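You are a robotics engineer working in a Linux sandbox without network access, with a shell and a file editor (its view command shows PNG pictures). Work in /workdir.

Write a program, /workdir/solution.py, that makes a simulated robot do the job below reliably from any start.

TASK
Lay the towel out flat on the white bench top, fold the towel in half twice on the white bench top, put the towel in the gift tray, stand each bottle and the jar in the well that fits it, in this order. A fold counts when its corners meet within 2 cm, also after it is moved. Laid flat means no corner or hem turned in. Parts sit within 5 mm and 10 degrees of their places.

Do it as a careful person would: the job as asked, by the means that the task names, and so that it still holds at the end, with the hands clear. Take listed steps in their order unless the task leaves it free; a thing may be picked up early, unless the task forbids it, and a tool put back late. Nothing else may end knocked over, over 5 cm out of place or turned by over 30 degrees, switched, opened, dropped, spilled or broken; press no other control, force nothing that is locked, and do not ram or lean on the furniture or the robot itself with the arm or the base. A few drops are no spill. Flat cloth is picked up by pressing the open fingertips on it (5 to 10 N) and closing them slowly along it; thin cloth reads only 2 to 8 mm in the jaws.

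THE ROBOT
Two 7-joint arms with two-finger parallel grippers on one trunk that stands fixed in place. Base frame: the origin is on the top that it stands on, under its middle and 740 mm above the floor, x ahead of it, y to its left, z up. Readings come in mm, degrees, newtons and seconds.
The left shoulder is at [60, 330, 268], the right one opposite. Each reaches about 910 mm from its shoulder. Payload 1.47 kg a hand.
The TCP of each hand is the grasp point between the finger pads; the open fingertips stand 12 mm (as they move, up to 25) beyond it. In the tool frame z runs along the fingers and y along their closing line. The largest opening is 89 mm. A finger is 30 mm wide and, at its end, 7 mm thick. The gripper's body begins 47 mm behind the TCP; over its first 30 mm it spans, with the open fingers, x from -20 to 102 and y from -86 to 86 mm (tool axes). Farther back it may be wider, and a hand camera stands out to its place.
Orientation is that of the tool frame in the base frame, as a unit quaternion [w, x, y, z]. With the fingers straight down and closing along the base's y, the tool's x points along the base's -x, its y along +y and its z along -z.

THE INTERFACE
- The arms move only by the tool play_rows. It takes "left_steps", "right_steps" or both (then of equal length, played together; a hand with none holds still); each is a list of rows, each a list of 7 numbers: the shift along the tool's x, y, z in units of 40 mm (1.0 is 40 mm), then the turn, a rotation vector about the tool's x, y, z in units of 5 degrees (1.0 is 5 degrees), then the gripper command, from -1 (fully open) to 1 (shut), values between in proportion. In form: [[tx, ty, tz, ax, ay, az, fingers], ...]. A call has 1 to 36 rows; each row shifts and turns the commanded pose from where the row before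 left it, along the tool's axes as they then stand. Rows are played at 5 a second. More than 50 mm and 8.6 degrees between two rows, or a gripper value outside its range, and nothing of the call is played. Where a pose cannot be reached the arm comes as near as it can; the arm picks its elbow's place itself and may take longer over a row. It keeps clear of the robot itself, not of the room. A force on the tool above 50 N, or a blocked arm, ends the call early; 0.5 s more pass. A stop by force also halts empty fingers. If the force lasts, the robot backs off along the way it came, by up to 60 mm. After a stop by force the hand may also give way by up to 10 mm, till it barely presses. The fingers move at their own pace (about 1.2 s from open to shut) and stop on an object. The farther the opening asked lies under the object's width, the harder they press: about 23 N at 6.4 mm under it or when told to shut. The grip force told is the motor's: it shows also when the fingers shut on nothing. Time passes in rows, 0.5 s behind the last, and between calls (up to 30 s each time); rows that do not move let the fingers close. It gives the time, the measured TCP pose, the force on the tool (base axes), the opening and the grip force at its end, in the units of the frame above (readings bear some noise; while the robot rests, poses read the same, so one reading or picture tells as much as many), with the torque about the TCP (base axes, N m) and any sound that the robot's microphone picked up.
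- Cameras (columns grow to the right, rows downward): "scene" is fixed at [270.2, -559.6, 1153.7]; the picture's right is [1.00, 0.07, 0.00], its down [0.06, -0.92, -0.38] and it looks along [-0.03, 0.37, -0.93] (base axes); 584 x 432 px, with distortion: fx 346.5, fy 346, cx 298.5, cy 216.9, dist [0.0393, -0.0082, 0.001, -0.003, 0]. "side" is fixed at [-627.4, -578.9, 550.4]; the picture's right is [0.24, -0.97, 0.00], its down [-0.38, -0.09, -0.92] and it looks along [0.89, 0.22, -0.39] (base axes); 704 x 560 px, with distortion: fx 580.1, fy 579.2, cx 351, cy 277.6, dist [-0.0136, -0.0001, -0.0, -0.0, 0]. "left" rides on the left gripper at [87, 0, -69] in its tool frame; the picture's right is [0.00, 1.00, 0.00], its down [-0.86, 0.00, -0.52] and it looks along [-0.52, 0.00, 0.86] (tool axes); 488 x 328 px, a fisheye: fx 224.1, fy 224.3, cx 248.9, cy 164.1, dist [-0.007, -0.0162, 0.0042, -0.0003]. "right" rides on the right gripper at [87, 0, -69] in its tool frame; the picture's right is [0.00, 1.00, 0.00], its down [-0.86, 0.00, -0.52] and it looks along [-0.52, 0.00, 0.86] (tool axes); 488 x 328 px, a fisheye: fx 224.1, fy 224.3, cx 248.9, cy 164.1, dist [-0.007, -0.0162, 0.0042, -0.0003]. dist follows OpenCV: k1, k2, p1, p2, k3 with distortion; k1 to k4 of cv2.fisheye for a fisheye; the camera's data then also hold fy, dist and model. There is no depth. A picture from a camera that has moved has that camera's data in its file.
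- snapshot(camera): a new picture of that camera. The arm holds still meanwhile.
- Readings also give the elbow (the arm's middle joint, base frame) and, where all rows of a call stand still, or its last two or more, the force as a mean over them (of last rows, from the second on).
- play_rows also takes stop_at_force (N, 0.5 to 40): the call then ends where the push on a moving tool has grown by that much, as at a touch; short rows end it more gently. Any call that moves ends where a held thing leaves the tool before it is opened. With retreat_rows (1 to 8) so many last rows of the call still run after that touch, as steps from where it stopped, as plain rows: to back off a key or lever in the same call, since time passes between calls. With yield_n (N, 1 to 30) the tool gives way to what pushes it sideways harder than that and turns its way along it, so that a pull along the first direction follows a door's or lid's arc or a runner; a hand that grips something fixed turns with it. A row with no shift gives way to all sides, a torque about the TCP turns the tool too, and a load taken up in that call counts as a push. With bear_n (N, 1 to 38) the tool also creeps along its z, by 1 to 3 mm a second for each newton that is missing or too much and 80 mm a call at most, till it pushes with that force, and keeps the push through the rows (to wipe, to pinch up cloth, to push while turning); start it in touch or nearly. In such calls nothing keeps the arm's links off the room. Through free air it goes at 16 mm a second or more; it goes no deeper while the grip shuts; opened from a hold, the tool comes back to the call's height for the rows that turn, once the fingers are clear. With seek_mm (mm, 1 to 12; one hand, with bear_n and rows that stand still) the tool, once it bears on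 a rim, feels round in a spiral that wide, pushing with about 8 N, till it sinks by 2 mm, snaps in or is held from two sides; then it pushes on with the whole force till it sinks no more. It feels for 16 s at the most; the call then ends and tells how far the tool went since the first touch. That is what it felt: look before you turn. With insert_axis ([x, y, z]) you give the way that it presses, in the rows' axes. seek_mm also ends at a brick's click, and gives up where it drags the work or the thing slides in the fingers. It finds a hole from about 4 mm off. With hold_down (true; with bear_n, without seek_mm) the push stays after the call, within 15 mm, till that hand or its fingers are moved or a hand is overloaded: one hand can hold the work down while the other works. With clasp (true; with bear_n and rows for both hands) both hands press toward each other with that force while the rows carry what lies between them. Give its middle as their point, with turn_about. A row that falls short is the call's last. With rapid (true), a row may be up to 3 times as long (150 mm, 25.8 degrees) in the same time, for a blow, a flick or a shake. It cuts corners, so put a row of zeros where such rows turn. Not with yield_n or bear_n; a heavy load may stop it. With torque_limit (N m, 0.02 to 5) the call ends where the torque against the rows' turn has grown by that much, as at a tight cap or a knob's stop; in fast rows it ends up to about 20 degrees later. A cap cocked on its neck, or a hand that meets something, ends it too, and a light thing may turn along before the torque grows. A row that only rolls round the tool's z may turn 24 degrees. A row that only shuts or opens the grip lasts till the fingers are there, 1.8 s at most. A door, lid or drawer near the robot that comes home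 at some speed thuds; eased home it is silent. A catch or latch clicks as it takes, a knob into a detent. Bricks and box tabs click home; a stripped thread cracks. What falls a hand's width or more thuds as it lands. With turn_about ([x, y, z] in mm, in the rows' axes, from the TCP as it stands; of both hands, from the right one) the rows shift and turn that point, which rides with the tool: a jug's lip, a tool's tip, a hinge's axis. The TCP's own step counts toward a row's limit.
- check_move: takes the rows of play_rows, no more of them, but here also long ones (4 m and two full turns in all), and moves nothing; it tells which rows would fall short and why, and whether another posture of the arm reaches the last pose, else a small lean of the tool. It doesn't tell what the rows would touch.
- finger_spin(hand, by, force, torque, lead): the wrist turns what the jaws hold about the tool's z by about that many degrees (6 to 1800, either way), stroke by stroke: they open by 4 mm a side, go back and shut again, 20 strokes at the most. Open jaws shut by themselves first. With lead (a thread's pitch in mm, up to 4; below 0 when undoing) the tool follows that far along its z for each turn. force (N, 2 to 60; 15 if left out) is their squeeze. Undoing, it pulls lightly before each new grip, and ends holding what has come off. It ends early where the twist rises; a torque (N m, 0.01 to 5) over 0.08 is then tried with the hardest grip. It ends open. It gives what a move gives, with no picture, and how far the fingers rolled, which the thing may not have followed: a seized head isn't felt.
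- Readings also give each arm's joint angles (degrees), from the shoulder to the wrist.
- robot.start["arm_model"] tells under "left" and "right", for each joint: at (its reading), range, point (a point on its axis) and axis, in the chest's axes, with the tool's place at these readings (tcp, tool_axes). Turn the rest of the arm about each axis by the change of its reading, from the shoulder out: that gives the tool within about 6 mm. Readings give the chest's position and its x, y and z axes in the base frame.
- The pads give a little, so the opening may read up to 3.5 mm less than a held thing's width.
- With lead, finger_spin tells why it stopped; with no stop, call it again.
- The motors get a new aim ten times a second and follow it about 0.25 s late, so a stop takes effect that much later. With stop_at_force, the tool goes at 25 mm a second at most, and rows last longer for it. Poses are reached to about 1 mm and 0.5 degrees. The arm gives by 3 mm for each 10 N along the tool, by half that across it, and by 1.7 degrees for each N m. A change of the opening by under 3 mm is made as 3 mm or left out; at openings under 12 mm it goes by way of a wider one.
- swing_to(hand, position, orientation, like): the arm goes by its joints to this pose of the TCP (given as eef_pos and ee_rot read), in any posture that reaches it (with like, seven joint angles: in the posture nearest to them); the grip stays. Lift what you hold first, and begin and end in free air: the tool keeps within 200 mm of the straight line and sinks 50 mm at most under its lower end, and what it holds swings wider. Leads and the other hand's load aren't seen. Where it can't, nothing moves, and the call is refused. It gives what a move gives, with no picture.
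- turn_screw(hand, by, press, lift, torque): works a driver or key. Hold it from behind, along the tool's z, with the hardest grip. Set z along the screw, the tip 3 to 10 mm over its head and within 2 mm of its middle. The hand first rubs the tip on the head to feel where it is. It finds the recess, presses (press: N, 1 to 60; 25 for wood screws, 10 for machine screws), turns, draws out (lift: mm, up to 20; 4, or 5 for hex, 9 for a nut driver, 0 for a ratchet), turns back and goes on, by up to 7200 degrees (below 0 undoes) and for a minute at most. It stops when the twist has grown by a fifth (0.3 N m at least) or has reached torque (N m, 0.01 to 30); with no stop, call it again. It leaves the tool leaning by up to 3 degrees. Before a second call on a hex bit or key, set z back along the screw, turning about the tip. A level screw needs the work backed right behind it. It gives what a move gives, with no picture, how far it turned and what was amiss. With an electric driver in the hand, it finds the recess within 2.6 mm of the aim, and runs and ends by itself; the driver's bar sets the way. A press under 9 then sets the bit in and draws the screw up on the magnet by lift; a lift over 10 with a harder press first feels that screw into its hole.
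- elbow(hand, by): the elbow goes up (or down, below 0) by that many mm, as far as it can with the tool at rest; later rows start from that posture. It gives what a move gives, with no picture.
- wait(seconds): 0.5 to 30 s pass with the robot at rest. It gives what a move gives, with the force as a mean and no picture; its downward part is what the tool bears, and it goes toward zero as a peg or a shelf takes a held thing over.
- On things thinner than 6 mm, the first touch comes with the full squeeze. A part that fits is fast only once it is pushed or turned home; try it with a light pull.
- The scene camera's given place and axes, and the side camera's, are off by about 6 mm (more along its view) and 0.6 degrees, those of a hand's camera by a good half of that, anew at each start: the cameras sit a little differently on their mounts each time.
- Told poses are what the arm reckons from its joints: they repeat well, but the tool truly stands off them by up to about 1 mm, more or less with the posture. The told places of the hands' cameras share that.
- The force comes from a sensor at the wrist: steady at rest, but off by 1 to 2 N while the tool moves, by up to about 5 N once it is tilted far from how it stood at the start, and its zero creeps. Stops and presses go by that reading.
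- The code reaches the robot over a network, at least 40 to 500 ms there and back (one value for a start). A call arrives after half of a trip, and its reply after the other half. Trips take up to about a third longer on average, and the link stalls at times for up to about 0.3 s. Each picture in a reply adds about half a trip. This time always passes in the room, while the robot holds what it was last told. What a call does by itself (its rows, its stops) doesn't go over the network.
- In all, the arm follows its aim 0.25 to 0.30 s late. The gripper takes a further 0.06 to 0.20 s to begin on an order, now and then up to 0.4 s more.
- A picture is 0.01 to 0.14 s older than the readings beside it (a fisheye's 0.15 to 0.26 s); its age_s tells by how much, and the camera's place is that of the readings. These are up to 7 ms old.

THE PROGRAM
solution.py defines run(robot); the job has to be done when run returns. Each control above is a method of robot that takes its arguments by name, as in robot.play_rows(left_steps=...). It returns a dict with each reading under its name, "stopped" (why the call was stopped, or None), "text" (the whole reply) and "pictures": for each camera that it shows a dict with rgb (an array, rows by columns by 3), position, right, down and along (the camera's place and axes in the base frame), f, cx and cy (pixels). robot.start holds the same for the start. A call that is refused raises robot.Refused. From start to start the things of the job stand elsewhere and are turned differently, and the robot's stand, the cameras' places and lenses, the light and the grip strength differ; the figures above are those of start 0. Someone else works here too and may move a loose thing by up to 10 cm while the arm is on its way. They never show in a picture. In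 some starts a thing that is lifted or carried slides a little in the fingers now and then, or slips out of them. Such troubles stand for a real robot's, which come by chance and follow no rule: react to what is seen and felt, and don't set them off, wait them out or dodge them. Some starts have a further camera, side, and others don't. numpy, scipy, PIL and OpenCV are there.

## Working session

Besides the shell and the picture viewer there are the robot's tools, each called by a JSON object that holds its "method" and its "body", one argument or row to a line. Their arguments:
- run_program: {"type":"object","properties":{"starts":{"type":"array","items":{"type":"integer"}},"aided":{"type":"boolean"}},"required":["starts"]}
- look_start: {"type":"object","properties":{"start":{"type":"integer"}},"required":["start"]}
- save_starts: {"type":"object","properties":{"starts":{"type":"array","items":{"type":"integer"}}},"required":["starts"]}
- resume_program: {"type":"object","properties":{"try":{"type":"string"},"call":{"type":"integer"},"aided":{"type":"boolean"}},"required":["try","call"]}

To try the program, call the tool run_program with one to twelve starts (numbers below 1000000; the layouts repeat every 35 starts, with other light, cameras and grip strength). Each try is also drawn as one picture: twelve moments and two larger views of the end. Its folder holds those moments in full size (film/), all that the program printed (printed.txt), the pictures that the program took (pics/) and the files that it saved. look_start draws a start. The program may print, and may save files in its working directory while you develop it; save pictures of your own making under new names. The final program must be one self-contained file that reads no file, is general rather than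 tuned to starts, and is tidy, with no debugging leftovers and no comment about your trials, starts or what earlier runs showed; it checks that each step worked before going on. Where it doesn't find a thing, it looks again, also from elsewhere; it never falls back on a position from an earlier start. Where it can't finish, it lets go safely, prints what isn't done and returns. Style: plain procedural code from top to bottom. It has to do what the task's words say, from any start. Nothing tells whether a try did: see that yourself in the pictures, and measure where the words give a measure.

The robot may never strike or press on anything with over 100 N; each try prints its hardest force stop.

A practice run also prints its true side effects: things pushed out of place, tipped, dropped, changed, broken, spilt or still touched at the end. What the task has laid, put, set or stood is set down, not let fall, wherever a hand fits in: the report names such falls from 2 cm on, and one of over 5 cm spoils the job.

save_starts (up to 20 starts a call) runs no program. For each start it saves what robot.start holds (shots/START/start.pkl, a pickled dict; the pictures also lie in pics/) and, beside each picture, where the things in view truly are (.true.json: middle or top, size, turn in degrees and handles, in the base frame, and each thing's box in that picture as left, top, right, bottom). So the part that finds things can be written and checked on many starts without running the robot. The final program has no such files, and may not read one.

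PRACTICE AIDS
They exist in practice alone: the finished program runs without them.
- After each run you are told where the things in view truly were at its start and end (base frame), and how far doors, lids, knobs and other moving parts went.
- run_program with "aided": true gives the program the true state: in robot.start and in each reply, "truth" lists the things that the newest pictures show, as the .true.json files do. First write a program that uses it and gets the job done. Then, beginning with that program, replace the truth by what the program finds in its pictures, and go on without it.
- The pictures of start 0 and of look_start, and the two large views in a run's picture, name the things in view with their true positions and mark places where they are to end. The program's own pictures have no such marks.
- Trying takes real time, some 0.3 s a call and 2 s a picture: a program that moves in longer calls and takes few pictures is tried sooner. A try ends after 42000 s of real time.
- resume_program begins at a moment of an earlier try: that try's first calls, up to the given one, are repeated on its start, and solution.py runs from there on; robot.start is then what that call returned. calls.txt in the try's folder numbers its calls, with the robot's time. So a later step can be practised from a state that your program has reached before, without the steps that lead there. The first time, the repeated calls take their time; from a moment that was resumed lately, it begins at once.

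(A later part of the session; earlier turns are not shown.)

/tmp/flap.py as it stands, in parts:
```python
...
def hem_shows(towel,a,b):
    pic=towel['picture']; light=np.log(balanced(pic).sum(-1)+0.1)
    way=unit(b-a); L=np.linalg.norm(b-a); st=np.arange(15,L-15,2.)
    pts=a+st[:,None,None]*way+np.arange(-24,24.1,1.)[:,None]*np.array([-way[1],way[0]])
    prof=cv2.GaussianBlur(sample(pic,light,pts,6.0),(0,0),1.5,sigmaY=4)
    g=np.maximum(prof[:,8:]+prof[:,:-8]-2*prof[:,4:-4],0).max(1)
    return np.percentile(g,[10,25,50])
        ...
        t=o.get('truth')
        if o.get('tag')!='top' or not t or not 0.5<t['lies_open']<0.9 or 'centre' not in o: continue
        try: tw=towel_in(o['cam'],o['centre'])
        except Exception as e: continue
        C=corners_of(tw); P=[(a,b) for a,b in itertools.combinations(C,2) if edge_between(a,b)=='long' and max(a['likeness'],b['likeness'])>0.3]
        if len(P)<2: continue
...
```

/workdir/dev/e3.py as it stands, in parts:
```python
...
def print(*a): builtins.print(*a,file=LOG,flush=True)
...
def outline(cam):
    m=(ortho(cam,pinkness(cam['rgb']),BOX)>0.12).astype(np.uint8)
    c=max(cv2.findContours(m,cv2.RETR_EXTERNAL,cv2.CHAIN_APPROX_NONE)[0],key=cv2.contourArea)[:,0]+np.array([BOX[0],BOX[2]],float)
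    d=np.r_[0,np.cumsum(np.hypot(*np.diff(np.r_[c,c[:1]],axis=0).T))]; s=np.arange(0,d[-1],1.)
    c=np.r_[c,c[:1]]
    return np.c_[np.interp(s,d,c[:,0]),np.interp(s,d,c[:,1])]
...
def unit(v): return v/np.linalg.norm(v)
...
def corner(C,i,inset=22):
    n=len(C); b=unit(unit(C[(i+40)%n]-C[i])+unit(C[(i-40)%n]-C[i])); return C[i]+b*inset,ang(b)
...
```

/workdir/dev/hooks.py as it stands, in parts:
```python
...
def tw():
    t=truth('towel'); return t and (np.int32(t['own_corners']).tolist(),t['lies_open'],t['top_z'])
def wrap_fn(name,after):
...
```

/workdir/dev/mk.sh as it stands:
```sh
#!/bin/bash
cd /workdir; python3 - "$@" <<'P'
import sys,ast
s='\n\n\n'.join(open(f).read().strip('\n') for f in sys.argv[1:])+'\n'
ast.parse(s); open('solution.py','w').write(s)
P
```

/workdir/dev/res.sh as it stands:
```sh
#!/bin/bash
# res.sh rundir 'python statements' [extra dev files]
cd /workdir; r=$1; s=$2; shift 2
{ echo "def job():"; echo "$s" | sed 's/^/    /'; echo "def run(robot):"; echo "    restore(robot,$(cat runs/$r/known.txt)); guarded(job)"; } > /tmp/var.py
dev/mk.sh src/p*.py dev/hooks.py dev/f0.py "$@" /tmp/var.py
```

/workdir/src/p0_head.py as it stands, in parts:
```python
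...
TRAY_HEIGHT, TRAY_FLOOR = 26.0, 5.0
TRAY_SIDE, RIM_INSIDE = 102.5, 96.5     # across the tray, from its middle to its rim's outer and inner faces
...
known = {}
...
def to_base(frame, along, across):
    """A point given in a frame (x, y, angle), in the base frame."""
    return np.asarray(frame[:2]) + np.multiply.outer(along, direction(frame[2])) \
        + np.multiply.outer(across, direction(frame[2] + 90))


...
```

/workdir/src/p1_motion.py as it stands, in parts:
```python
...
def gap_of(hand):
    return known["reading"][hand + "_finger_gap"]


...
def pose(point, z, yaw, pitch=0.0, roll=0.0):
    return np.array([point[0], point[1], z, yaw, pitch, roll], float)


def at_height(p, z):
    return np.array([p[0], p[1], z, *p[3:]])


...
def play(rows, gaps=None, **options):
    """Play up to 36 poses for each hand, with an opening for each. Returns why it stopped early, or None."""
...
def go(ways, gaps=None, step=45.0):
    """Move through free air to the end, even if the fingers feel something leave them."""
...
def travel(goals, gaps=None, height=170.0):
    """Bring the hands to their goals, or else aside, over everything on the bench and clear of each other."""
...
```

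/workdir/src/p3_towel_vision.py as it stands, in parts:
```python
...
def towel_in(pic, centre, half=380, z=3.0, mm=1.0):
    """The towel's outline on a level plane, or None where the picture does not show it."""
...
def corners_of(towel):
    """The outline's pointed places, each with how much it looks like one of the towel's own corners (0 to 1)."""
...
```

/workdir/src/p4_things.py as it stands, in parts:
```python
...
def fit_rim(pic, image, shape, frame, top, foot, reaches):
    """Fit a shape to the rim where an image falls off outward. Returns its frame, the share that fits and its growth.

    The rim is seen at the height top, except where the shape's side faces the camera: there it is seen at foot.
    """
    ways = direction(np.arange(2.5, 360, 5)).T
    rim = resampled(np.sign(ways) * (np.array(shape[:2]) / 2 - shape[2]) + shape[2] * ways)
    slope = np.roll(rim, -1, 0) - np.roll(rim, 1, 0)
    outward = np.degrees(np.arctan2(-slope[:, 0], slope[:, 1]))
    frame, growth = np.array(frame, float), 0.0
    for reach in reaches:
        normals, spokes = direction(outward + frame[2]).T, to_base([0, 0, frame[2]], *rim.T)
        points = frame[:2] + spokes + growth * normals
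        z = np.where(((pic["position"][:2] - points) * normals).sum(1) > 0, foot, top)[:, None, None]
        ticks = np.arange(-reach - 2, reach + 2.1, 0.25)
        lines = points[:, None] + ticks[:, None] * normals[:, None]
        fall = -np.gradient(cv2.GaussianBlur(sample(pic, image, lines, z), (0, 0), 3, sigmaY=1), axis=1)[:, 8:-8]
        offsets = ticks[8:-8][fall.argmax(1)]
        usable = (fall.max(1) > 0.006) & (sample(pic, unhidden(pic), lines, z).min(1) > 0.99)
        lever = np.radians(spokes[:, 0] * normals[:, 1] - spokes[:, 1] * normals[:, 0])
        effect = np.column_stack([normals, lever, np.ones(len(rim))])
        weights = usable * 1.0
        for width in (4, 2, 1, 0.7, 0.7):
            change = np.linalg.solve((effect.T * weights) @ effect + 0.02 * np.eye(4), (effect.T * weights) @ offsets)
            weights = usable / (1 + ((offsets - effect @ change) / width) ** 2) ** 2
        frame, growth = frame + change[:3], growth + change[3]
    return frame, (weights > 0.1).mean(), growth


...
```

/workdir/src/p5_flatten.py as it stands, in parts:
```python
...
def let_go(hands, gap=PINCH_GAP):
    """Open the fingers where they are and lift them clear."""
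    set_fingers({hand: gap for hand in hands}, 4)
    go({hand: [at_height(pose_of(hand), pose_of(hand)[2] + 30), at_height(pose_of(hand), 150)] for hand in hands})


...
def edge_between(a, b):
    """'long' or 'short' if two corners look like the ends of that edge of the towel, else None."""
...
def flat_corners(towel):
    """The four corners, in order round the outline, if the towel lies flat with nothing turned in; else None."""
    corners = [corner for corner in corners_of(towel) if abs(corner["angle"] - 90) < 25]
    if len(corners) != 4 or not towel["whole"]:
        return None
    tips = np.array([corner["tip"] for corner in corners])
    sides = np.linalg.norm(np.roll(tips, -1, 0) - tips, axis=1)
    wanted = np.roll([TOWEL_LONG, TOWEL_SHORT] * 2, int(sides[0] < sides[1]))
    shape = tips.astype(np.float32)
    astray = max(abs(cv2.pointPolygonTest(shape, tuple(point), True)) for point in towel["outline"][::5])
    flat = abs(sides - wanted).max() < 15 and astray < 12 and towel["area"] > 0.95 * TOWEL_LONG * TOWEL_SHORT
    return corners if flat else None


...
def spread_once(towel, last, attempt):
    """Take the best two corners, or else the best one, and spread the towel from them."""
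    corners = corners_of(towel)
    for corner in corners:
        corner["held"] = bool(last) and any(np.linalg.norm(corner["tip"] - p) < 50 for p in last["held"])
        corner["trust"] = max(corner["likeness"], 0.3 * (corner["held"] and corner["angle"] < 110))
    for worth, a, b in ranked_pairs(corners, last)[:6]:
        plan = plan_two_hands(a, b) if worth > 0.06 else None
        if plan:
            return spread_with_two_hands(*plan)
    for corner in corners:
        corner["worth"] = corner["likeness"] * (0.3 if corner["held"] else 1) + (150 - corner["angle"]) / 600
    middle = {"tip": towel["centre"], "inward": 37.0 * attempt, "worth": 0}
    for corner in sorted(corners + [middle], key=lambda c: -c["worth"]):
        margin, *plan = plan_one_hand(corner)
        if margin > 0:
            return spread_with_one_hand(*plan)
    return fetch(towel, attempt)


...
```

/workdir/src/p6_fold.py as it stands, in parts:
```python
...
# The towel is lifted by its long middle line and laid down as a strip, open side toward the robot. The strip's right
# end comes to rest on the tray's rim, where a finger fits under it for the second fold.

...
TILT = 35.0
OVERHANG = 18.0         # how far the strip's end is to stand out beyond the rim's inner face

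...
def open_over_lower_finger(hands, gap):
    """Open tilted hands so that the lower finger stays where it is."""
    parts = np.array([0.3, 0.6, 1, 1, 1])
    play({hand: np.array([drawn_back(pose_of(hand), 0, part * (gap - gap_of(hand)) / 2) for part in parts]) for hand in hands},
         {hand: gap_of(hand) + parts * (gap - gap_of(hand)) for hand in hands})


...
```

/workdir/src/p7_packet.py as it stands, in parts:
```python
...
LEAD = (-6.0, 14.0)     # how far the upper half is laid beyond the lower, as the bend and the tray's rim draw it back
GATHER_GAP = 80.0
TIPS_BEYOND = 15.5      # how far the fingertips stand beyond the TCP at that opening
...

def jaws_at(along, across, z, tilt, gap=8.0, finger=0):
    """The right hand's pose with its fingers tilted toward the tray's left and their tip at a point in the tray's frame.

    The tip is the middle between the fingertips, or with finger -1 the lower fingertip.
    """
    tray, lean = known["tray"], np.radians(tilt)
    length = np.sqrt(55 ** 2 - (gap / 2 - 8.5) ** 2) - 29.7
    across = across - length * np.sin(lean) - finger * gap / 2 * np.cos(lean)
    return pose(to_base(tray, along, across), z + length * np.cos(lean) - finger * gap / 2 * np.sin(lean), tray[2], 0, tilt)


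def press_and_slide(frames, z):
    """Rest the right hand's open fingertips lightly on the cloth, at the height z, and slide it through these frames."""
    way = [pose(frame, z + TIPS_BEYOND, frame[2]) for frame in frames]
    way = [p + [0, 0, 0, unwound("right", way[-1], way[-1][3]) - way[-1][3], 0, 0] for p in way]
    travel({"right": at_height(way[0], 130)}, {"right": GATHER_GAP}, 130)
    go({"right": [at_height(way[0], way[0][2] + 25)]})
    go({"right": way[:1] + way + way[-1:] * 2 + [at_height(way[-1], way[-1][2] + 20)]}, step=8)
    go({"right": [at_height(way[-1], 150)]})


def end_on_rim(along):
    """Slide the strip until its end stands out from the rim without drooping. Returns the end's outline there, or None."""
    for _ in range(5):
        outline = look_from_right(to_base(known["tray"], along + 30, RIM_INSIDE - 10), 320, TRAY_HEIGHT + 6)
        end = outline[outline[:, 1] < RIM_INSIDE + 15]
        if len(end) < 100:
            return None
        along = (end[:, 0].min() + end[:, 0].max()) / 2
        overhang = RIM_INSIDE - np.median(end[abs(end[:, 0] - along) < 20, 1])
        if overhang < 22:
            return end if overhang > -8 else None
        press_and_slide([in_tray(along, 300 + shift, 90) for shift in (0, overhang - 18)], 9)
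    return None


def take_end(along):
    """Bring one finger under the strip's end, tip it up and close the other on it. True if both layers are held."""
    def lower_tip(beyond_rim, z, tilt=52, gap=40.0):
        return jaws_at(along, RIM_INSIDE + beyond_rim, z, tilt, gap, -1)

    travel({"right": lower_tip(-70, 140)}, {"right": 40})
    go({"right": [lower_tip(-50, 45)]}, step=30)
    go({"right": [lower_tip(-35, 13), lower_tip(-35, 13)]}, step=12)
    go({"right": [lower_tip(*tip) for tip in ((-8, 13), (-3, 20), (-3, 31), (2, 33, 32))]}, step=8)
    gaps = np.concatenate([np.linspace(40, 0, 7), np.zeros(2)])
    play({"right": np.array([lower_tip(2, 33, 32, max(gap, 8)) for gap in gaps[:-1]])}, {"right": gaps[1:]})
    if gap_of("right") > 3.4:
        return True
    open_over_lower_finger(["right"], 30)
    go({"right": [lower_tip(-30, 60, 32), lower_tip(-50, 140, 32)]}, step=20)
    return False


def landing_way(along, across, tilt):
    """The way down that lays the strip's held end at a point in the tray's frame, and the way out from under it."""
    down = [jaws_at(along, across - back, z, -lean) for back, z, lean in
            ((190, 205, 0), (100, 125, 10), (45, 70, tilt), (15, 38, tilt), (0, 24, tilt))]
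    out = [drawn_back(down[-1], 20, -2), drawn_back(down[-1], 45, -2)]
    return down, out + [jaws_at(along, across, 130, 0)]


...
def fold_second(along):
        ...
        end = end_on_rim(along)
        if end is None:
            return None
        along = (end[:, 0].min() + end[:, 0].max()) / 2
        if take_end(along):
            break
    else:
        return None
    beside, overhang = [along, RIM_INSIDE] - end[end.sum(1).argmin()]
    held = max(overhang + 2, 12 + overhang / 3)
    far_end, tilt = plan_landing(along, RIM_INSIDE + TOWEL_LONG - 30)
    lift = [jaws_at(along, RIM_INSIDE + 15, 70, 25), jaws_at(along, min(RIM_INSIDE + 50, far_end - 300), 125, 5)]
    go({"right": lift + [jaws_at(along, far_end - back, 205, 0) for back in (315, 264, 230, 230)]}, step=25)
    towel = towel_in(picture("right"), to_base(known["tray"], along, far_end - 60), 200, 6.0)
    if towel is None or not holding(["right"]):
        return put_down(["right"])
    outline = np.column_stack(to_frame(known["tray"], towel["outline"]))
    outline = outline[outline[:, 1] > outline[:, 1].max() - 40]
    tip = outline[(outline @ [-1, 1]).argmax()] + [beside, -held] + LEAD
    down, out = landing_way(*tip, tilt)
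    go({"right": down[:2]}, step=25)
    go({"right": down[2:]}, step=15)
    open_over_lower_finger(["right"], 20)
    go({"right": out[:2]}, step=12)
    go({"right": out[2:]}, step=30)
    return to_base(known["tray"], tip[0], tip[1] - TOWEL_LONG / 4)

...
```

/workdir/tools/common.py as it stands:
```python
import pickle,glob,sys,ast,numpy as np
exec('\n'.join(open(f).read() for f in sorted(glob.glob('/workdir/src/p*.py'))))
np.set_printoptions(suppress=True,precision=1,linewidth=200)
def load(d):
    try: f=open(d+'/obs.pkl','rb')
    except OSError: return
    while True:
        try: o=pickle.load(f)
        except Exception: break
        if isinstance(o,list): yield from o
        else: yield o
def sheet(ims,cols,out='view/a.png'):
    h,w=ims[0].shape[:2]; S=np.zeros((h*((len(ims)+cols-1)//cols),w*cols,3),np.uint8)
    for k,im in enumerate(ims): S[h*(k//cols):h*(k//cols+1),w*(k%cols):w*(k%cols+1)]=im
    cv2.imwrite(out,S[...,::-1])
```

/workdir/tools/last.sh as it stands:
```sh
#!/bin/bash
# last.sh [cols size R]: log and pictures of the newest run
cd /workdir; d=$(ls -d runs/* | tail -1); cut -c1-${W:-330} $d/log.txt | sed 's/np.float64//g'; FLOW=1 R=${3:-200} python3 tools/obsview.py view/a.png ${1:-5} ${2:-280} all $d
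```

View /workdir/view/a.png

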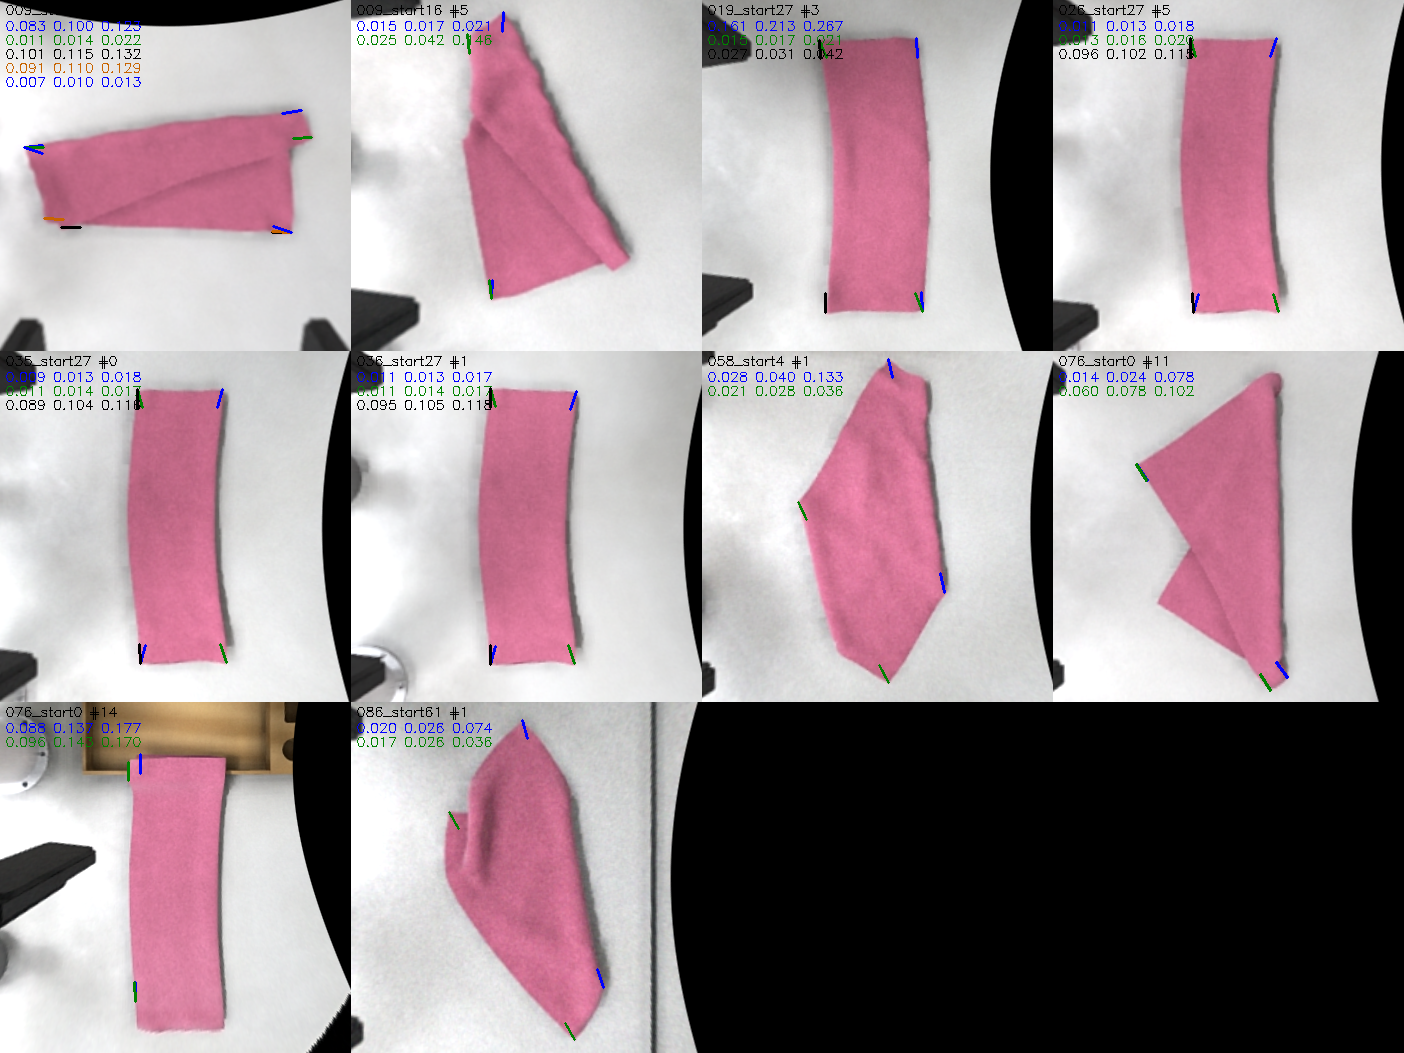

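```bash
cd /workdir; cat > /tmp/flap2.py <<'P'
exec(open('/tmp/flap.py').read().split('ims=[]')[0])
for d in sys.argv[1:]:
    for k,o in enumerate(load(d)):
        t=o.get('truth')
        if o.get('tag')!='top' or not t or t['lies_open']>0.95 or 'centre' not in o or o['cam']['position'][2]<450: continue
        tw=towel_in(o['cam'],o['centre']); C=corners_of(tw); T=np.array(t['own_corners'])[:,:2]
        for c in C:
            e=np.linalg.norm(T-c['tip'],axis=1); c['id']='%d'%e.argmin() if e.min()<22 else 'x'
        print(d[5:],k,t['lies_open'],' '.join('%s(%.1f,%d°)'%(c['id'],c['likeness'],c['angle']) for c in C))
        for a,b in itertools.combinations(C,2):
            L=np.linalg.norm(a['tip']-b['tip'])
            if L>200 and (edge_between(a,b) or 'x' not in (a['id'],b['id'])): print('      ',a['id'],b['id'],'%.0f'%L,edge_between(a,b),'%.3f'%hem_shows(tw,a['tip'],b['tip'])[1],[[(r,round(float(w@unit(e['tip']-c['tip'])),2)) for r,w in c['edges']] for c,e in((a,b),(b,a))])
P
python3 /tmp/flap2.py runs/086_start61 runs/076_start0
```

```text
086_start61 0 0.31 3(0.1,96°) x(0.0,111°) x(0.1,121°) x(0.0,121°) x(0.0,93°) x(0.0,95°) x(0.6,92°)
086_start61 1 0.63 3(0.8,91°) x(0.0,141°) 1(0.6,79°) 2(0.6,99°)
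       3 x 446 long 0.026 [[(100, 0.94), (110, 0.51)], [(90, -0.7), (390, 1.0)]]
       3 1 517 None 0.023 [[(100, 0.88), (110, 0.62)], [(260, 0.85), (80, 0.77)]]
       1 2 415 long 0.026 [[(260, 0.98), (80, 0.51)], [(30, 0.41), (80, 0.82)]]
086_start61 2 0.6 3(0.4,75°) x(0.0,96°) 1(0.1,124°) 0(1.0,90°) 2(1.0,93°)
       3 1 505 None 0.192 [[(40, 0.99), (90, 0.48)], [(80, 0.76), (30, 0.16)]]
       3 0 414 None 0.023 [[(40, 0.85), (90, 0.8)], [(90, 1.0), (160, -0.1)]]
       3 2 278 short 0.143 [[(40, 0.46), (90, 0.99)], [(270, 1.0), (180, -0.0)]]
       x 0 240 short 0.073 [[(30, 0.71), (450, 0.57)], [(90, -0.03), (160, 1.0)]]
       1 0 215 None 0.105 [[(80, 0.98), (30, -0.69)], [(90, -0.15), (160, 0.99)]]
       1 2 414 long 0.074 [[(80, 0.99), (30, -0.41)], [(270, -0.04), (180, 1.0)]]
       0 2 224 None 0.009 [[(90, 0.73), (160, -0.71)], [(270, -0.37), (180, 0.94)]]
086_start61 3 0.45 3(0.0,82°) 1(0.2,83°) 0(0.8,95°)
       3 1 504 None 0.115 [[(50, 0.97), (50, 0.45)], [(50, 0.81), (20, 0.74)]]
       3 0 411 None 0.020 [[(50, 0.73), (50, 0.82)], [(50, 0.96), (80, -0.22)]]
       1 0 238 None 0.086 [[(50, 0.95), (20, -0.11)], [(50, 0.14), (80, 1.0)]]
086_start61 4 0.52 1(0.5,89°) x(0.0,119°) 3(1.0,90°) x(0.3,111°)
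       1 3 505 None 0.020 [[(140, 0.87), (40, 0.6)], [(130, 0.89), (120, 0.54)]]
086_start61 5 0.62 1(0.4,89°) 0(0.3,85°) 2(0.2,91°) 3(0.9,83°) x(0.2,111°)
       1 2 410 long 0.072 [[(130, 1.0), (90, 0.03)], [(270, -0.13), (230, 1.0)]]
       1 3 519 None 0.024 [[(130, 0.86), (90, 0.56)], [(50, 0.94), (90, 0.54)]]
       0 2 269 short 0.012 [[(30, 0.68), (30, -0.72)], [(270, -0.18), (230, 0.99)]]
       0 3 416 None 0.024 [[(30, 0.99), (30, -0.09)], [(50, 0.84), (90, 0.7)]]
       2 3 275 short 0.126 [[(270, 1.0), (230, -0.02)], [(50, 0.31), (90, 0.99)]]
       2 x 418 long 0.021 [[(270, 0.09), (230, 0.99)], [(90, 0.22), (490, 0.82)]]
086_start61 6 0.74 1(0.8,89°) 3(0.9,84°) 0(0.9,95°)
       1 3 521 None 0.016 [[(150, 0.83), (280, 0.62)], [(110, 0.88), (60, 0.65)]]
       1 0 273 short 0.128 [[(150, 0.08), (280, 1.0)], [(280, 1.0), (260, -0.08)]]
       3 0 412 long 0.112 [[(110, 1.0), (60, 0.15)], [(280, -0.11), (260, 1.0)]]
076_start0 0 0.32 3(0.0,86°) x(0.0,110°) x(0.0,115°) x(0.0,120°) x(0.0,111°) x(0.3,91°) 2(1.0,87°) x(0.5,92°)
       3 2 266 None 0.013 [[(30, 0.57), (40, 0.9)], [(130, 0.97), (120, 0.43)]]
076_start0 1 0.75 3(0.0,37°) x(0.5,94°) 1(1.0,91°) 0(0.9,89°)
       3 x 268 short 0.047 [[(40, 0.97), (50, 0.47)], [(320, -0.31), (110, 0.98)]]
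       3 1 463 None 0.014 [[(40, 0.91), (50, 0.91)], [(290, 0.57), (320, 0.85)]]
       3 0 383 long 0.172 [[(40, 0.48), (50, 0.98)], [(420, 1.0), (290, 0.04)]]
       x 1 301 short 0.169 [[(320, 1.0), (110, -0.13)], [(290, 0.03), (320, 1.0)]]
       1 0 275 short 0.179 [[(290, 1.0), (320, 0.04)], [(420, 0.06), (290, 1.0)]]
076_start0 2 0.9 x(0.5,83°) x(0.1,84°) 2(1.0,93°) 3(1.0,92°)
       x x 275 short 0.280 [[(290, 1.0), (30, 0.07)], [(410, 0.03), (290, 1.0)]]
       x 3 389 long 0.175 [[(290, -0.02), (30, 1.0)], [(410, 1.0), (290, 0.04)]]
       x 2 391 long 0.235 [[(410, 1.0), (290, 0.05)], [(290, -0.01), (410, 1.0)]]
       2 3 276 short 0.235 [[(290, 1.0), (410, -0.02)], [(410, 0.04), (290, 1.0)]]
076_start0 8 0.47 x(0.0,83°) x(0.0,78°) 2(0.9,93°) x(0.9,85°)
       x x 426 long 0.242 [[(350, 1.0), (40, -0.01)], [(140, -0.03), (240, 1.0)]]
       2 x 425 long 0.115 [[(320, 1.0), (140, 0.01)], [(100, 0.05), (430, 1.0)]]
076_start0 9 0.41 2(0.0,92°) x(0.0,90°) 0(0.1,124°) x(0.5,85°)
       2 0 404 None 0.019 [[(80, 0.77), (140, 0.64)], [(180, 1.0), (40, -0.56)]]
076_start0 10 0.45 x(0.5,107°) 2(1.0,91°) x(0.0,90°) 0(0.7,96°) x(0.0,135°) x(0.1,121°)
       x x 415 long 0.203 [[(120, 0.78), (40, 0.4)], [(110, -0.07), (270, 1.0)]]
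       2 x 327 long 0.005 [[(90, 0.77), (120, -0.61)], [(110, -0.31), (270, 0.96)]]
       2 0 380 None 0.015 [[(90, 0.92), (120, -0.35)], [(50, 0.82), (60, 0.57)]]
       x x 398 long 0.113 [[(110, 0.03), (270, 1.0)], [(30, -0.36), (30, 0.99)]]
       0 x 295 short 0.110 [[(50, 1.0), (60, 0.02)], [(130, -0.63), (160, 1.0)]]
       0 x 413 long 0.027 [[(50, 0.96), (60, 0.26)], [(30, -0.61), (30, 0.99)]]
076_start0 11 0.61 2(0.3,87°) x(0.0,101°) 0(0.6,94°) 1(1.0,92°) 3(1.0,88°)
       2 0 509 None 0.279 [[(30, 1.0), (20, 0.13)], [(70, 0.75), (30, 0.65)]]
       2 1 419 None 0.016 [[(30, 0.91), (20, 0.56)], [(110, 1.0), (190, -0.1)]]
       2 3 273 short 0.159 [[(30, 0.59), (20, 0.89)], [(280, 1.0), (160, 0.01)]]
       x 1 242 short 0.157 [[(30, 0.5), (30, 0.81)], [(110, 0.01), (190, 1.0)]]
       x 3 418 long 0.024 [[(30, 0.09), (30, 0.98)], [(280, 0.03), (160, 1.0)]]
       0 1 230 None 0.157 [[(70, 0.98), (30, -0.24)], [(110, -0.13), (190, 1.0)]]
       0 3 419 long 0.078 [[(70, 0.99), (30, 0.14)], [(280, -0.06), (160, 1.0)]]
       1 3 223 None 0.006 [[(110, 0.78), (190, -0.67)], [(280, -0.43), (160, 0.91)]]
```

```bash
cd /workdir; python3 - <<'P'
s=open('src/p5_flatten.py').read()
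s=s.replace('''0.3 * (corner["held"] and corner["angle"] < 110))''','''0.35 * (corner["held"] and corner["angle"] < 135))''')
open('src/p5_flatten.py','w').write(s)
s=open('src/p7_packet.py').read()
a=s.index('def take_end(along):'); b=s.index('def landing_way(')
s=s[:a]+'''def take_end(along):
    """Bring one finger under the strip's end, tip it upright and close the other on it. True if both layers are held."""
    def lower_tip(beyond_rim, z, tilt=52, gap=60.0):
        return jaws_at(along, RIM_INSIDE + beyond_rim, z, tilt, gap, -1)

    travel({"right": lower_tip(-70, 140)}, {"right": 60})
    go({"right": [lower_tip(-50, 45)]}, step=30)
    go({"right": [lower_tip(-35, 13), lower_tip(-35, 13)]}, step=12)
    go({"right": [lower_tip(*tip) for tip in ((-8, 13), (-3, 20), (-3, 31), (1, 30, 8))]}, step=8)
    gaps = np.concatenate([np.linspace(60, 0, 10), np.zeros(4)])
    play({"right": np.array([lower_tip(4, 30, 8, max(gap, 8)) for gap in gaps[:-1]])}, {"right": gaps[1:]})
    if gap_of("right") > 4:
        return True
    open_over_lower_finger(["right"], 30)
    go({"right": [lower_tip(0, 140, 8, 30)]}, step=20)
    return False


'''+s[b:]
s=s.replace('''    beside, overhang = [along, RIM_INSIDE] - end[end.sum(1).argmin()]
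    held = max(overhang + 2, 12 + overhang / 3)
''','''    beside = along - end[end.sum(1).argmin(), 0]
''')
s=s.replace("[beside, -held] + LEAD","[beside, -END_HELD] + LEAD")
s=s.replace('''GATHER_GAP = 80.0''','''END_HELD = 17.0         # how much of the strip's upright end is between the fingers
GATHER_GAP = 80.0''')
s=s.replace("jaws_at(along, RIM_INSIDE + 15, 70, 25), jaws_at(along, min(RIM_INSIDE + 50, far_end - 300), 125, 5)","jaws_at(along, RIM_INSIDE + 15, 70, 8), jaws_at(along, min(RIM_INSIDE + 50, far_end - 300), 125, 5)")
s=s.replace("return end if overhang > -8 else None","return end if overhang > -12 else None")
s=s.replace("end = outline[outline[:, 1] < RIM_INSIDE + 15]","end = outline[outline[:, 1] < RIM_INSIDE + 20]")
s=s.replace("320, TRAY_HEIGHT + 6)","320, TRAY_HEIGHT + 10)")
open('src/p7_packet.py','w').write(s)
s=open('src/p6_fold.py').read()
s=s.replace("OVERHANG = 18.0 ","OVERHANG = 19.0 ")
open('src/p6_fold.py','w').write(s)
P
dev/mk.sh src/p*.py dev/hooks.py
```

```text
(no output)
```

{"method": "run_program", "body": {
  "starts": [48],
  "aided": true
}}

```text
start 48: the program ran to its end; ended at 273 s after 123 calls; force stops 0; side effects: none; picture: runs/087_start48/film.png
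truly, at the start (base frame, mm): towel middle [316.0, 502.0, 22.0], its own corners [[312.0, 445.0, 3.0], [397.0, 529.0, 3.0], [220.0, 607.0, 3.0], [284.0, 377.0, 14.0]], 30% lying open; white bench top top [320.0, 200.0, 0.0], turned -90.0 degrees; tray top [328.0, -150.0, 5.0], turned -90.0 degrees; round conditioner bottle middle [383.0, -334.0, 44.0], turned 79.0 degrees; small shampoo bottle middle [461.0, -300.0, 51.0], turned -140.0 degrees; small mask jar middle [310.0, -337.0, 23.0], turned 162.0 degrees; gift tray middle [360.0, -150.0, 13.0], turned -90.0 degrees
truly, at the end (base frame, mm): towel middle [320.0, 147.0, 8.0], its own corners [[267.0, 362.0, 3.0], [259.0, 363.0, 7.0], [258.0, -38.0, 44.0], [264.0, -57.0, 37.0]], 50% lying open; white bench top top [320.0, 200.0, 0.0], turned -90.0 degrees; tray top [328.0, -150.0, 5.0], turned -90.0 degrees; round conditioner bottle middle [383.0, -334.0, 44.0], turned 79.0 degrees; small shampoo bottle middle [461.0, -300.0, 51.0], turned -140.0 degrees; small mask jar middle [310.0, -337.0, 23.0], turned 162.0 degrees
Not done: folding the towel into the tray; standing the bottles and the jar in their wells (an arm was stopped: stopped in row 10 (right hand): the arm was blocked (forearm on something outside); the commanded pose is now the measured one).
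```

```bash
cd /workdir; W=200 tools/last.sh 5 280 260
```

```text
[c5 9s] tray [357.1, -147.0, 0.4] ([360.0, -150.0, 13.0], -90.0, 0)
[c19 26s] mount [3.48, 0.28, 2.5, -0.43, -0.28, 0.41] [[499.7, -84.5], [499.5, -214.2], [499.8, -144.4]]
[c21 28s] tray [359.9, -149.0, -0.1] ([360.0, -150.0, 13.0], -90.0, 0)
[c29 37s] #0 look area 0.31 True ([[312, 445, 3], [397, 529, 3], [220, 607, 3], [284, 377, 14]], 0.3, 95.0)
[c34 57s]  pinch True l [231, 619, 52, 220] gap 6.5/8N F[0, 0, 0]
[c37 72s]  let_go l [360, 30, 35, 0] gap 4.4/21N F[0, 1, 3]
[c41 79s] #1 look area 0.50 True ([[379, 455, 3], [245, 357, 34], [376, -14, 9], [408, 204, 3]], 0.5, 37.0)
[c46 96s]  pinch True l [383, -7, 52, -6] gap 4.4/3N F[-1, 0, 0]
[c49 108s]  let_go l [362, 29, 35, 0] gap 4.4/3N F[0, 0, 1]
[c53 115s] #2 look area 0.50 True ([[370, 514, 16], [282, 426, 3], [358, 17, 8], [347, 219, 3]], 0.51, 39.0)
[c62 134s]  pinch True l [288, 411, 50, 16] gap 4.1/21N F[0, 0, 0] r [366, 30, 50, 188] gap 3.2/21N F[0, 1, 0]
[c66 140s]  span 387 l [341, 438, 490, 4] gap 4.1/22N F[0, -1, 0] r [339, 43, 490, 176] gap 3.2/20N F[0, 1, 0]
[c68 148s]  let_go l [275, 433, 34, 4] gap 4.1/21N F[0, 0, 0] r [275, 46, 34, 176] gap 3.2/21N F[1, 0, 1]
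[c76 160s] #3 look area 0.99 True ([[519, 471, 3], [251, 462, 3], [255, 40, 13], [520, 35, 7]], 0.98, 13.0)
[c82 180s]  pinch True l [510, 459, 49, -39] gap 4.1/4N F[0, -1, 0] r [514, 43, 48, 42] gap 3.2/4N F[0, 1, 1]
[c88 189s]  span 416 l [339, 453, 489, -39] gap 4.1/5N F[0, -2, 0] r [339, 26, 489, 42] gap 3.2/4N F[0, 2, 0]
[c90 196s]  let_go l [565, 450, 31, -39] gap 4.1/4N F[0, -1, 0] r [565, 32, 33, 41] gap 2.7/3N F[0, 1, 1]
[c95 205s] #4 look area 1.01 True ([[581, 463, 3], [311, 476, 3], [304, 42, 10], [578, 36, 10]], 0.98, 10.0)
[c95 205s] plan1 ([445.7, 252.7, -0.4], [90.0, -90.0], 0, [38.0, 97.5]) [[221, 612, 3], [-49, 625, 3], [-56, 191, 10], [218, 185, 10]]
[c97 212s] plan1 ([445.7, 252.7, -0.4], [90.0, -90.0], 0, [38.0, 97.5]) [[221, 612, 3], [-49, 625, 3], [-56, 191, 10], [218, 185, 10]]
[c104 240s]  pinch True l [446, 450, 49, 90] gap 4.8/21N F[0, 0, 0] r [445, 56, 49, -91] gap 6.0/5N F[0, 1, 0]
[c112 257s] strip True len 441 w 138..141 [[-93, 511, 3], [-101, 512, 7], [-102, 111, 44], [-96, 92, 37]]
[c114 259s] end [-97.4, 93.3] [359.9, -149.0, -0.1] [[-93, 511, 3], [-101, 512, 7], [-102, 111, 44], [-96, 92, 37]]
   STOP [c115 259s] stopped in row 10 (right hand): the arm was blocked (forearm on something outside); the commanded pose is now the measured one
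[c115 263s] t,*a,**k); return out
  File "solution.py", line 1310, in fold_second
    if take_end(along):
       ~~~~~~~~^^^^^^^
  File "solution.py", line 1847, in g
    out=f(*a,**k); after(out,*a,**k); return out
  File "solution.py", line 1275, in take_end
    travel({"right": lower_tip(-70, 140)}, {"right": 60})
    ~~~~~~^^^^^^^^^^^^^^^^^^^^^^^^^^^^^^^^^^^^^^^^^^^^^^^
  File "solution.py", line 360, in travel
    go(leg, gaps)
    ~~^^^^^^^^^^^
  File "solution.py", line 277, in go
    raise Trouble("an arm was stopped: " + stopped)
<run_path>.Trouble: an arm was stopped: stopped in row 10 (right hand): the arm was blocked (forearm on something outside); the commanded pose is now the measured one

[c120 270s] clear_hands
[c123 273s] clear_hands
```

View /workdir/view/a.png

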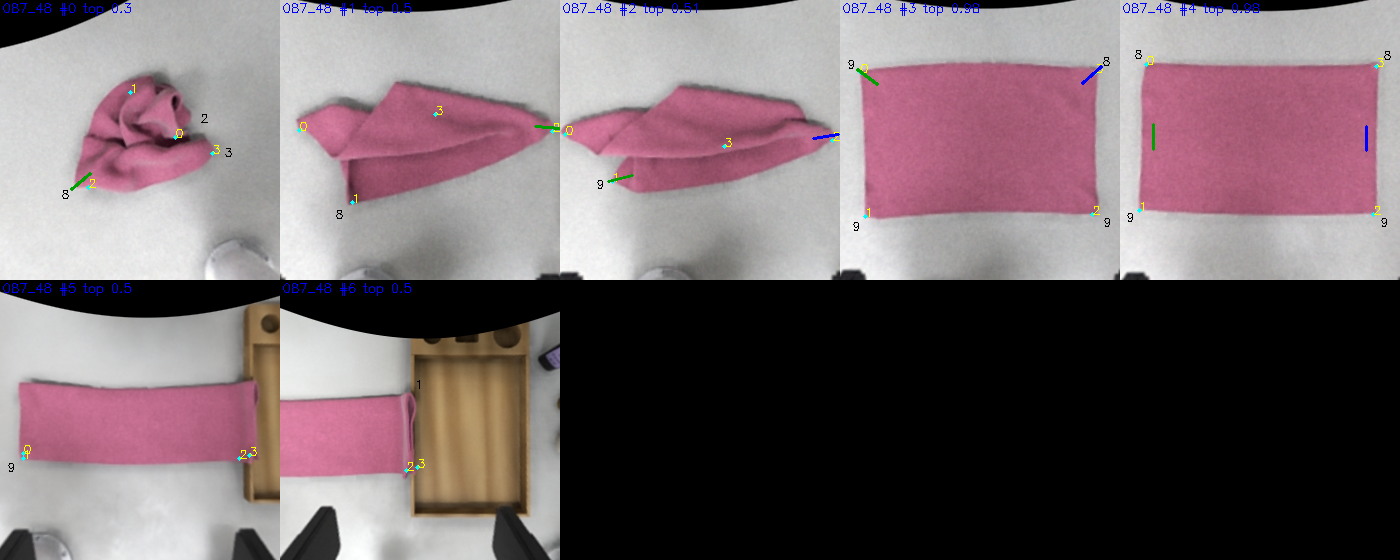

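```bash
cd /workdir; grep -E "^(11[3-9]) " runs/087_start48/joints.txt | sed "s/('l'.*) ('r'//"; python3 - <<'P'
s=open('src/p7_packet.py').read()
a=s.index('def take_end(along):'); b=s.index('def landing_way(')
s=s[:a]+'''def take_end(along):
    """Close the fingers on the strip's upright end, just above the rim. True if both layers are held."""
    grip = jaws_at(along, TRAY_SIDE + 1, TRAY_HEIGHT + 3)
    travel({"right": at_height(grip, 130)}, {"right": 64}, 130)
    go({"right": [grip]}, step=20)
    play({"right": np.tile(grip, (16, 1))}, {"right": np.concatenate([np.linspace(64, 0, 11), np.zeros(5)])})
    if gap_of("right") > 3.8:
        return True
    let_go(["right"])
    return False


'''+s[b:]
a=s.index('def jaws_at('); b=s.index('def press_and_slide(')
s=s[:a]+'''def jaws_at(along, across, z, tilt=0.0):
    """The right hand's pose with its shut fingertips at a point in the tray's frame, tilted to point to the right."""
    tray, lean = known["tray"], np.radians(tilt)
    return pose(to_base(tray, along, across + 25 * np.sin(lean)), z + 25 * np.cos(lean), tray[2], 0, -tilt)


'''+s[b:]
s=s.replace("jaws_at(along, across - back, z, -lean)","jaws_at(along, across - back, z, lean)").replace("jaws_at(along, across, 130, 0)","jaws_at(along, across, 130)")
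s=s.replace("jaws_at(along, RIM_INSIDE + 15, 70, 8), jaws_at(along, min(RIM_INSIDE + 50, far_end - 300), 125, 5)","jaws_at(along, RIM_INSIDE + 15, 70), jaws_at(along, min(RIM_INSIDE + 50, far_end - 300), 125)").replace("far_end - back, 205, 0)","far_end - back, 205)")
s=s.replace('''"""Slide the strip until its end stands out from the rim without drooping. Returns the end's outline there, or None."""''','''"""Slide the strip until its end stands up against the rim. Returns the end's outline there, or None."""''')
s=s.replace("if overhang < 22:","if overhang < 13:").replace("(0, overhang - 18)","(0, overhang - 11)")
open('src/p7_packet.py','w').write(s)
s=open('src/p6_fold.py').read()
s=s.replace("# end comes to rest on the tray's rim, where a finger fits under it for the second fold.","# end comes to lean against the tray's rim, where it can be taken by its faces for the second fold.")
s=s.replace("# how far the strip's end is to stand out beyond the rim's inner face","# how far beyond the rim's inner face the strip's end is held when it is let go")
open('src/p6_fold.py','w').write(s)
s=open('src/p5_flatten.py').read()
s=s.replace("abs(sides - wanted).max() < 15 and","abs(sides / wanted - 1).max() < 0.05 and")
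open('src/p5_flatten.py','w').write(s)
P
dev/res.sh 087_start48 'global lay_flat,fold_first; lay_flat=lambda: (); fold_first=lambda: -31.; pack_towel(); stand_containers(); clear_hands()'
```

```text
113 play_ 259s real 612 , [285, -62, 230], [69, -30, -11, 146, -22, 57, 70]) wall [800, 146]
115 play_ 263s real 615 , [325, -118, 180], [73, -59, -68, 167, -13, 28, 23]) wall [800, 2]
116 play_ 264s real 615 , [324, -116, 182], [73, -58, -65, 168, -13, 28, 25]) wall [801, 8]
117 play_ 265s real 616 , [324, -116, 182], [73, -58, -65, 168, -13, 28, 25]) wall [801, 8]
118 play_ 267s real 617 , [311, -328, 320], [57, -64, -39, 135, -21, 95, 17]) wall [801, 25]
119 elbow 269s real 619 , [311, -328, 320], [7, -42, -13, 137, 5, 88, -17]) wall [801, 219]
```

{"method": "resume_program", "body": {
  "try": "087_start48",
  "call": 112,
  "aided": true
}}

```text
start 48: the program ran to its end; ended at 511 s after 156 calls; force stops 0; side effects: none; picture: runs/088_start48/film.png
truly, at the start (base frame, mm): towel middle [316.0, 502.0, 22.0], its own corners [[312.0, 445.0, 3.0], [397.0, 529.0, 3.0], [220.0, 607.0, 3.0], [284.0, 377.0, 14.0]], 30% lying open; white bench top top [320.0, 200.0, 0.0], turned -90.0 degrees; tray top [328.0, -150.0, 5.0], turned -90.0 degrees; round conditioner bottle middle [383.0, -334.0, 44.0], turned 79.0 degrees; small shampoo bottle middle [461.0, -300.0, 51.0], turned -140.0 degrees; small mask jar middle [310.0, -337.0, 23.0], turned 162.0 degrees; gift tray middle [360.0, -150.0, 13.0], turned -90.0 degrees
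truly, at the end (base frame, mm): towel middle [328.0, -149.0, 18.0], its own corners [[427.0, -89.0, 8.0], [424.0, -90.0, 13.0], [435.0, -83.0, 13.0], [425.0, -83.0, 33.0]], 25% lying open; white bench top top [320.0, 200.0, 0.0], turned -90.0 degrees; tray top [328.0, -151.0, 5.0], turned -90.0 degrees; round conditioner bottle middle [499.0, -84.0, 49.0], turned 124.0 degrees; small shampoo bottle middle [501.0, -144.0, 56.0], turned -90.0 degrees; small mask jar middle [501.0, -213.0, 28.0], turned 51.0 degrees
```

```bash
cd /workdir; W=200 tools/last.sh 5 280 200
```

```text
[c2 259s] end [-97.7, 94.1] [359.9, -149.0, -0.1] [[-93, 511, 3], [-101, 512, 7], [-102, 111, 44], [-96, 92, 37]]
[c5 278s] take_end True r [326, -44, 54, 0] gap 6.5/9N F[0, 1, 0] [[-93, 511, 3], [-101, 512, 7], [-102, 116, 44], [-96, 93, 40]]
[c5 278s] landing [356.5, 20.0]
[c12 291s] FOLD2 [[-97, 351, 3], [-105, 352, 7], [-114, 363, 5], [-111, 355, 27]] 21
[c14 293s] packet True [-42.3, 259.0] [147.0, 226.0] fill 0.92 90.0 true [-43.1, 256.0] 21
[c16 296s] #2 stagger 0.0 ([[0, 0, 3], [12, 17, 5], [1, 8, 7], [4, 14, 27]], 21)
[c21 309s] gather True r [346, 44, 38, -45] gap 16.0/20N F[0, 0, 7] [[-84, 351, 3], [-91, 353, 7], [-97, 366, 6], [-98, 355, 26]] 20
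[c24 322s] CARRY True [[-45, 135, 17], [-48, 133, 25], [-49, 144, 24], [-58, 139, 51]] 14
[c28 326s] packet True [-55.0, 33.5] [142.0, 213.1] fill 0.85 53.4 true [-57.9, 27.0] 14
[c33 335s]  slide [26.6, -30.3, -56.5] [[60, 60, 8], [58, 59, 13], [68, 67, 13], [58, 66, 33]] 13
[c35 337s] packet True [-30.2, -2.0] [147.7, 215.2] fill 0.84 1.1 true [-33.9, -2.0] 13
[c42 348s]  slide [3.8, 1.7, -1.2] [[67, 60, 8], [64, 59, 13], [75, 66, 13], [65, 66, 33]] 13
[c45 352s] packet True [-27.7, -0.1] [146.6, 219.1] fill 0.85 -1.3 true [-31.9, 0.0] 13
[c47 355s] #6 stagger 0.0 ([[0, 0, 8], [-3, -1, 13], [8, 6, 13], [-2, 6, 33]], 13)
[c47 355s] PACK True 13
[c49 358s] tray [359.9, -150.0, 0.1] ([360.0, -151.0, 13.0], -90.0, 0)
[c52 360s] look shampoo bottle ([459.8, -299.6, 40.2], 0.0, 0) ([461.0, -300.0, 51.0], -140.0, 0)
[c55 363s] look jar ([309.5, -337.0, -0.2], 0.0, 0) ([310.0, -337.0, 23.0], 162.0, 0)
[c60 367s] look conditioner bottle ([382.6, -334.8, -0.1], 0.0, 0) ([383.0, -334.0, 44.0], 79.0, 0)
[c62 369s] look conditioner bottle ([381.9, -334.9, 0.0], 0.0, 0) ([383.0, -334.0, 44.0], 79.0, 0)
[c70 381s] take conditioner bottle ([381.9, -334.9, 56.0, -135.0, 0.0, 0.0], 32.0, 180, 'm', 15.5, 'ahead', -0.9) r [381, -335, 76, -135] gap 31.3/18N F[0, 0, 0]
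[c73 388s] well conditioner bottle [498.9, -85.6, 90.1] [499.6, -85.2, 90.1] ([499.0, -17.0, 88.0], 124.0, 0)
[c77 395s] seat conditioner bottle r [499, -86, 61, -90] gap 46.8/0N F[0, 0, 1]
[c80 398s] look conditioner bottle ([498.5, -85.3, 0.0], 5.0, 0) ([499.0, -84.0, 49.0], 124.0, 0)
[c83 403s] look jar ([309.4, -337.1, -0.0], 0.0, 0) ([310.0, -337.0, 23.0], 162.0, 0)
[c94 419s] take jar ([309.4, -337.1, 49.0, -0.0, 0.0, 0.0], 46.0, 330, 'm', 15.0, 'ahead', 0.6) r [308, -337, 69, 0] gap 46.1/20N F[0, 0, 0]
   STOP [c95 419s] stopped in row 11 (right hand): the held thing left the tool; the commanded pose is now the measured one
[c97 423s] well jar [500.1, -214.3, 90.1] [499.6, -214.9, 90.1] ([396.0, -309.0, 23.0], -165.0, 0)
[c98 425s] seat jar r [500, -214, 92, 60] gap 38.8/0N F[0, 0, 1]
[c105 434s] look jar ([396.0, -308.9, -0.3], 0.0, 0) ([396.0, -309.0, 23.0], -165.0, 0)
[c107 435s] look jar ([395.7, -308.7, -0.3], 0.0, 0) ([396.0, -309.0, 23.0], -165.0, 0)
[c118 452s] take jar ([395.7, -308.7, 49.0, -150.3, 0.0, 0.0], 46.0, 330, 'm', 15.0, 'ahead', 0.6) r [396, -309, 68, -150] gap 46.1/20N F[0, 0, 0]
[c123 461s] well jar [500.0, -214.4, 90.1] [499.6, -214.9, 90.1] ([465.0, -273.0, 135.0], 50.0, 0)
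[c127 470s] seat jar r [500, -214, 59, 60] gap 62.1/0N F[0, 0, 1]
[c132 476s] look jar ([500.9, -212.8, -0.0], 5.0, 0) ([501.0, -213.0, 28.0], 51.0, 0)
[c134 478s] look shampoo bottle ([460.7, -299.8, 39.8], 0.0, 0) ([461.0, -300.0, 51.0], -140.0, 0)
[c142 490s] take shampoo bottle ([460.7, -299.8, 74.0, 39.8, 0.0, 0.0], 26.0, 0, 'm', 30.1, 'ahead', 0.2) r [460, -300, 94, 40] gap 25.2/19N F[0, 0, 0]
[c145 495s] well shampoo bottle [500.8, -144.4, 90.1] [499.8, -145.1, 90.1] ([500.0, -209.0, 117.0], -90.0, 0)
[c149 502s] seat shampoo bottle r [501, -144, 79, 90] gap 40.8/0N F[0, 0, 1]
[c152 506s] look shampoo bottle ([501.5, -143.9, 90.3], 5.0, 0) ([501.0, -144.0, 56.0], -90.0, 0)
[c156 511s] clear_hands
```

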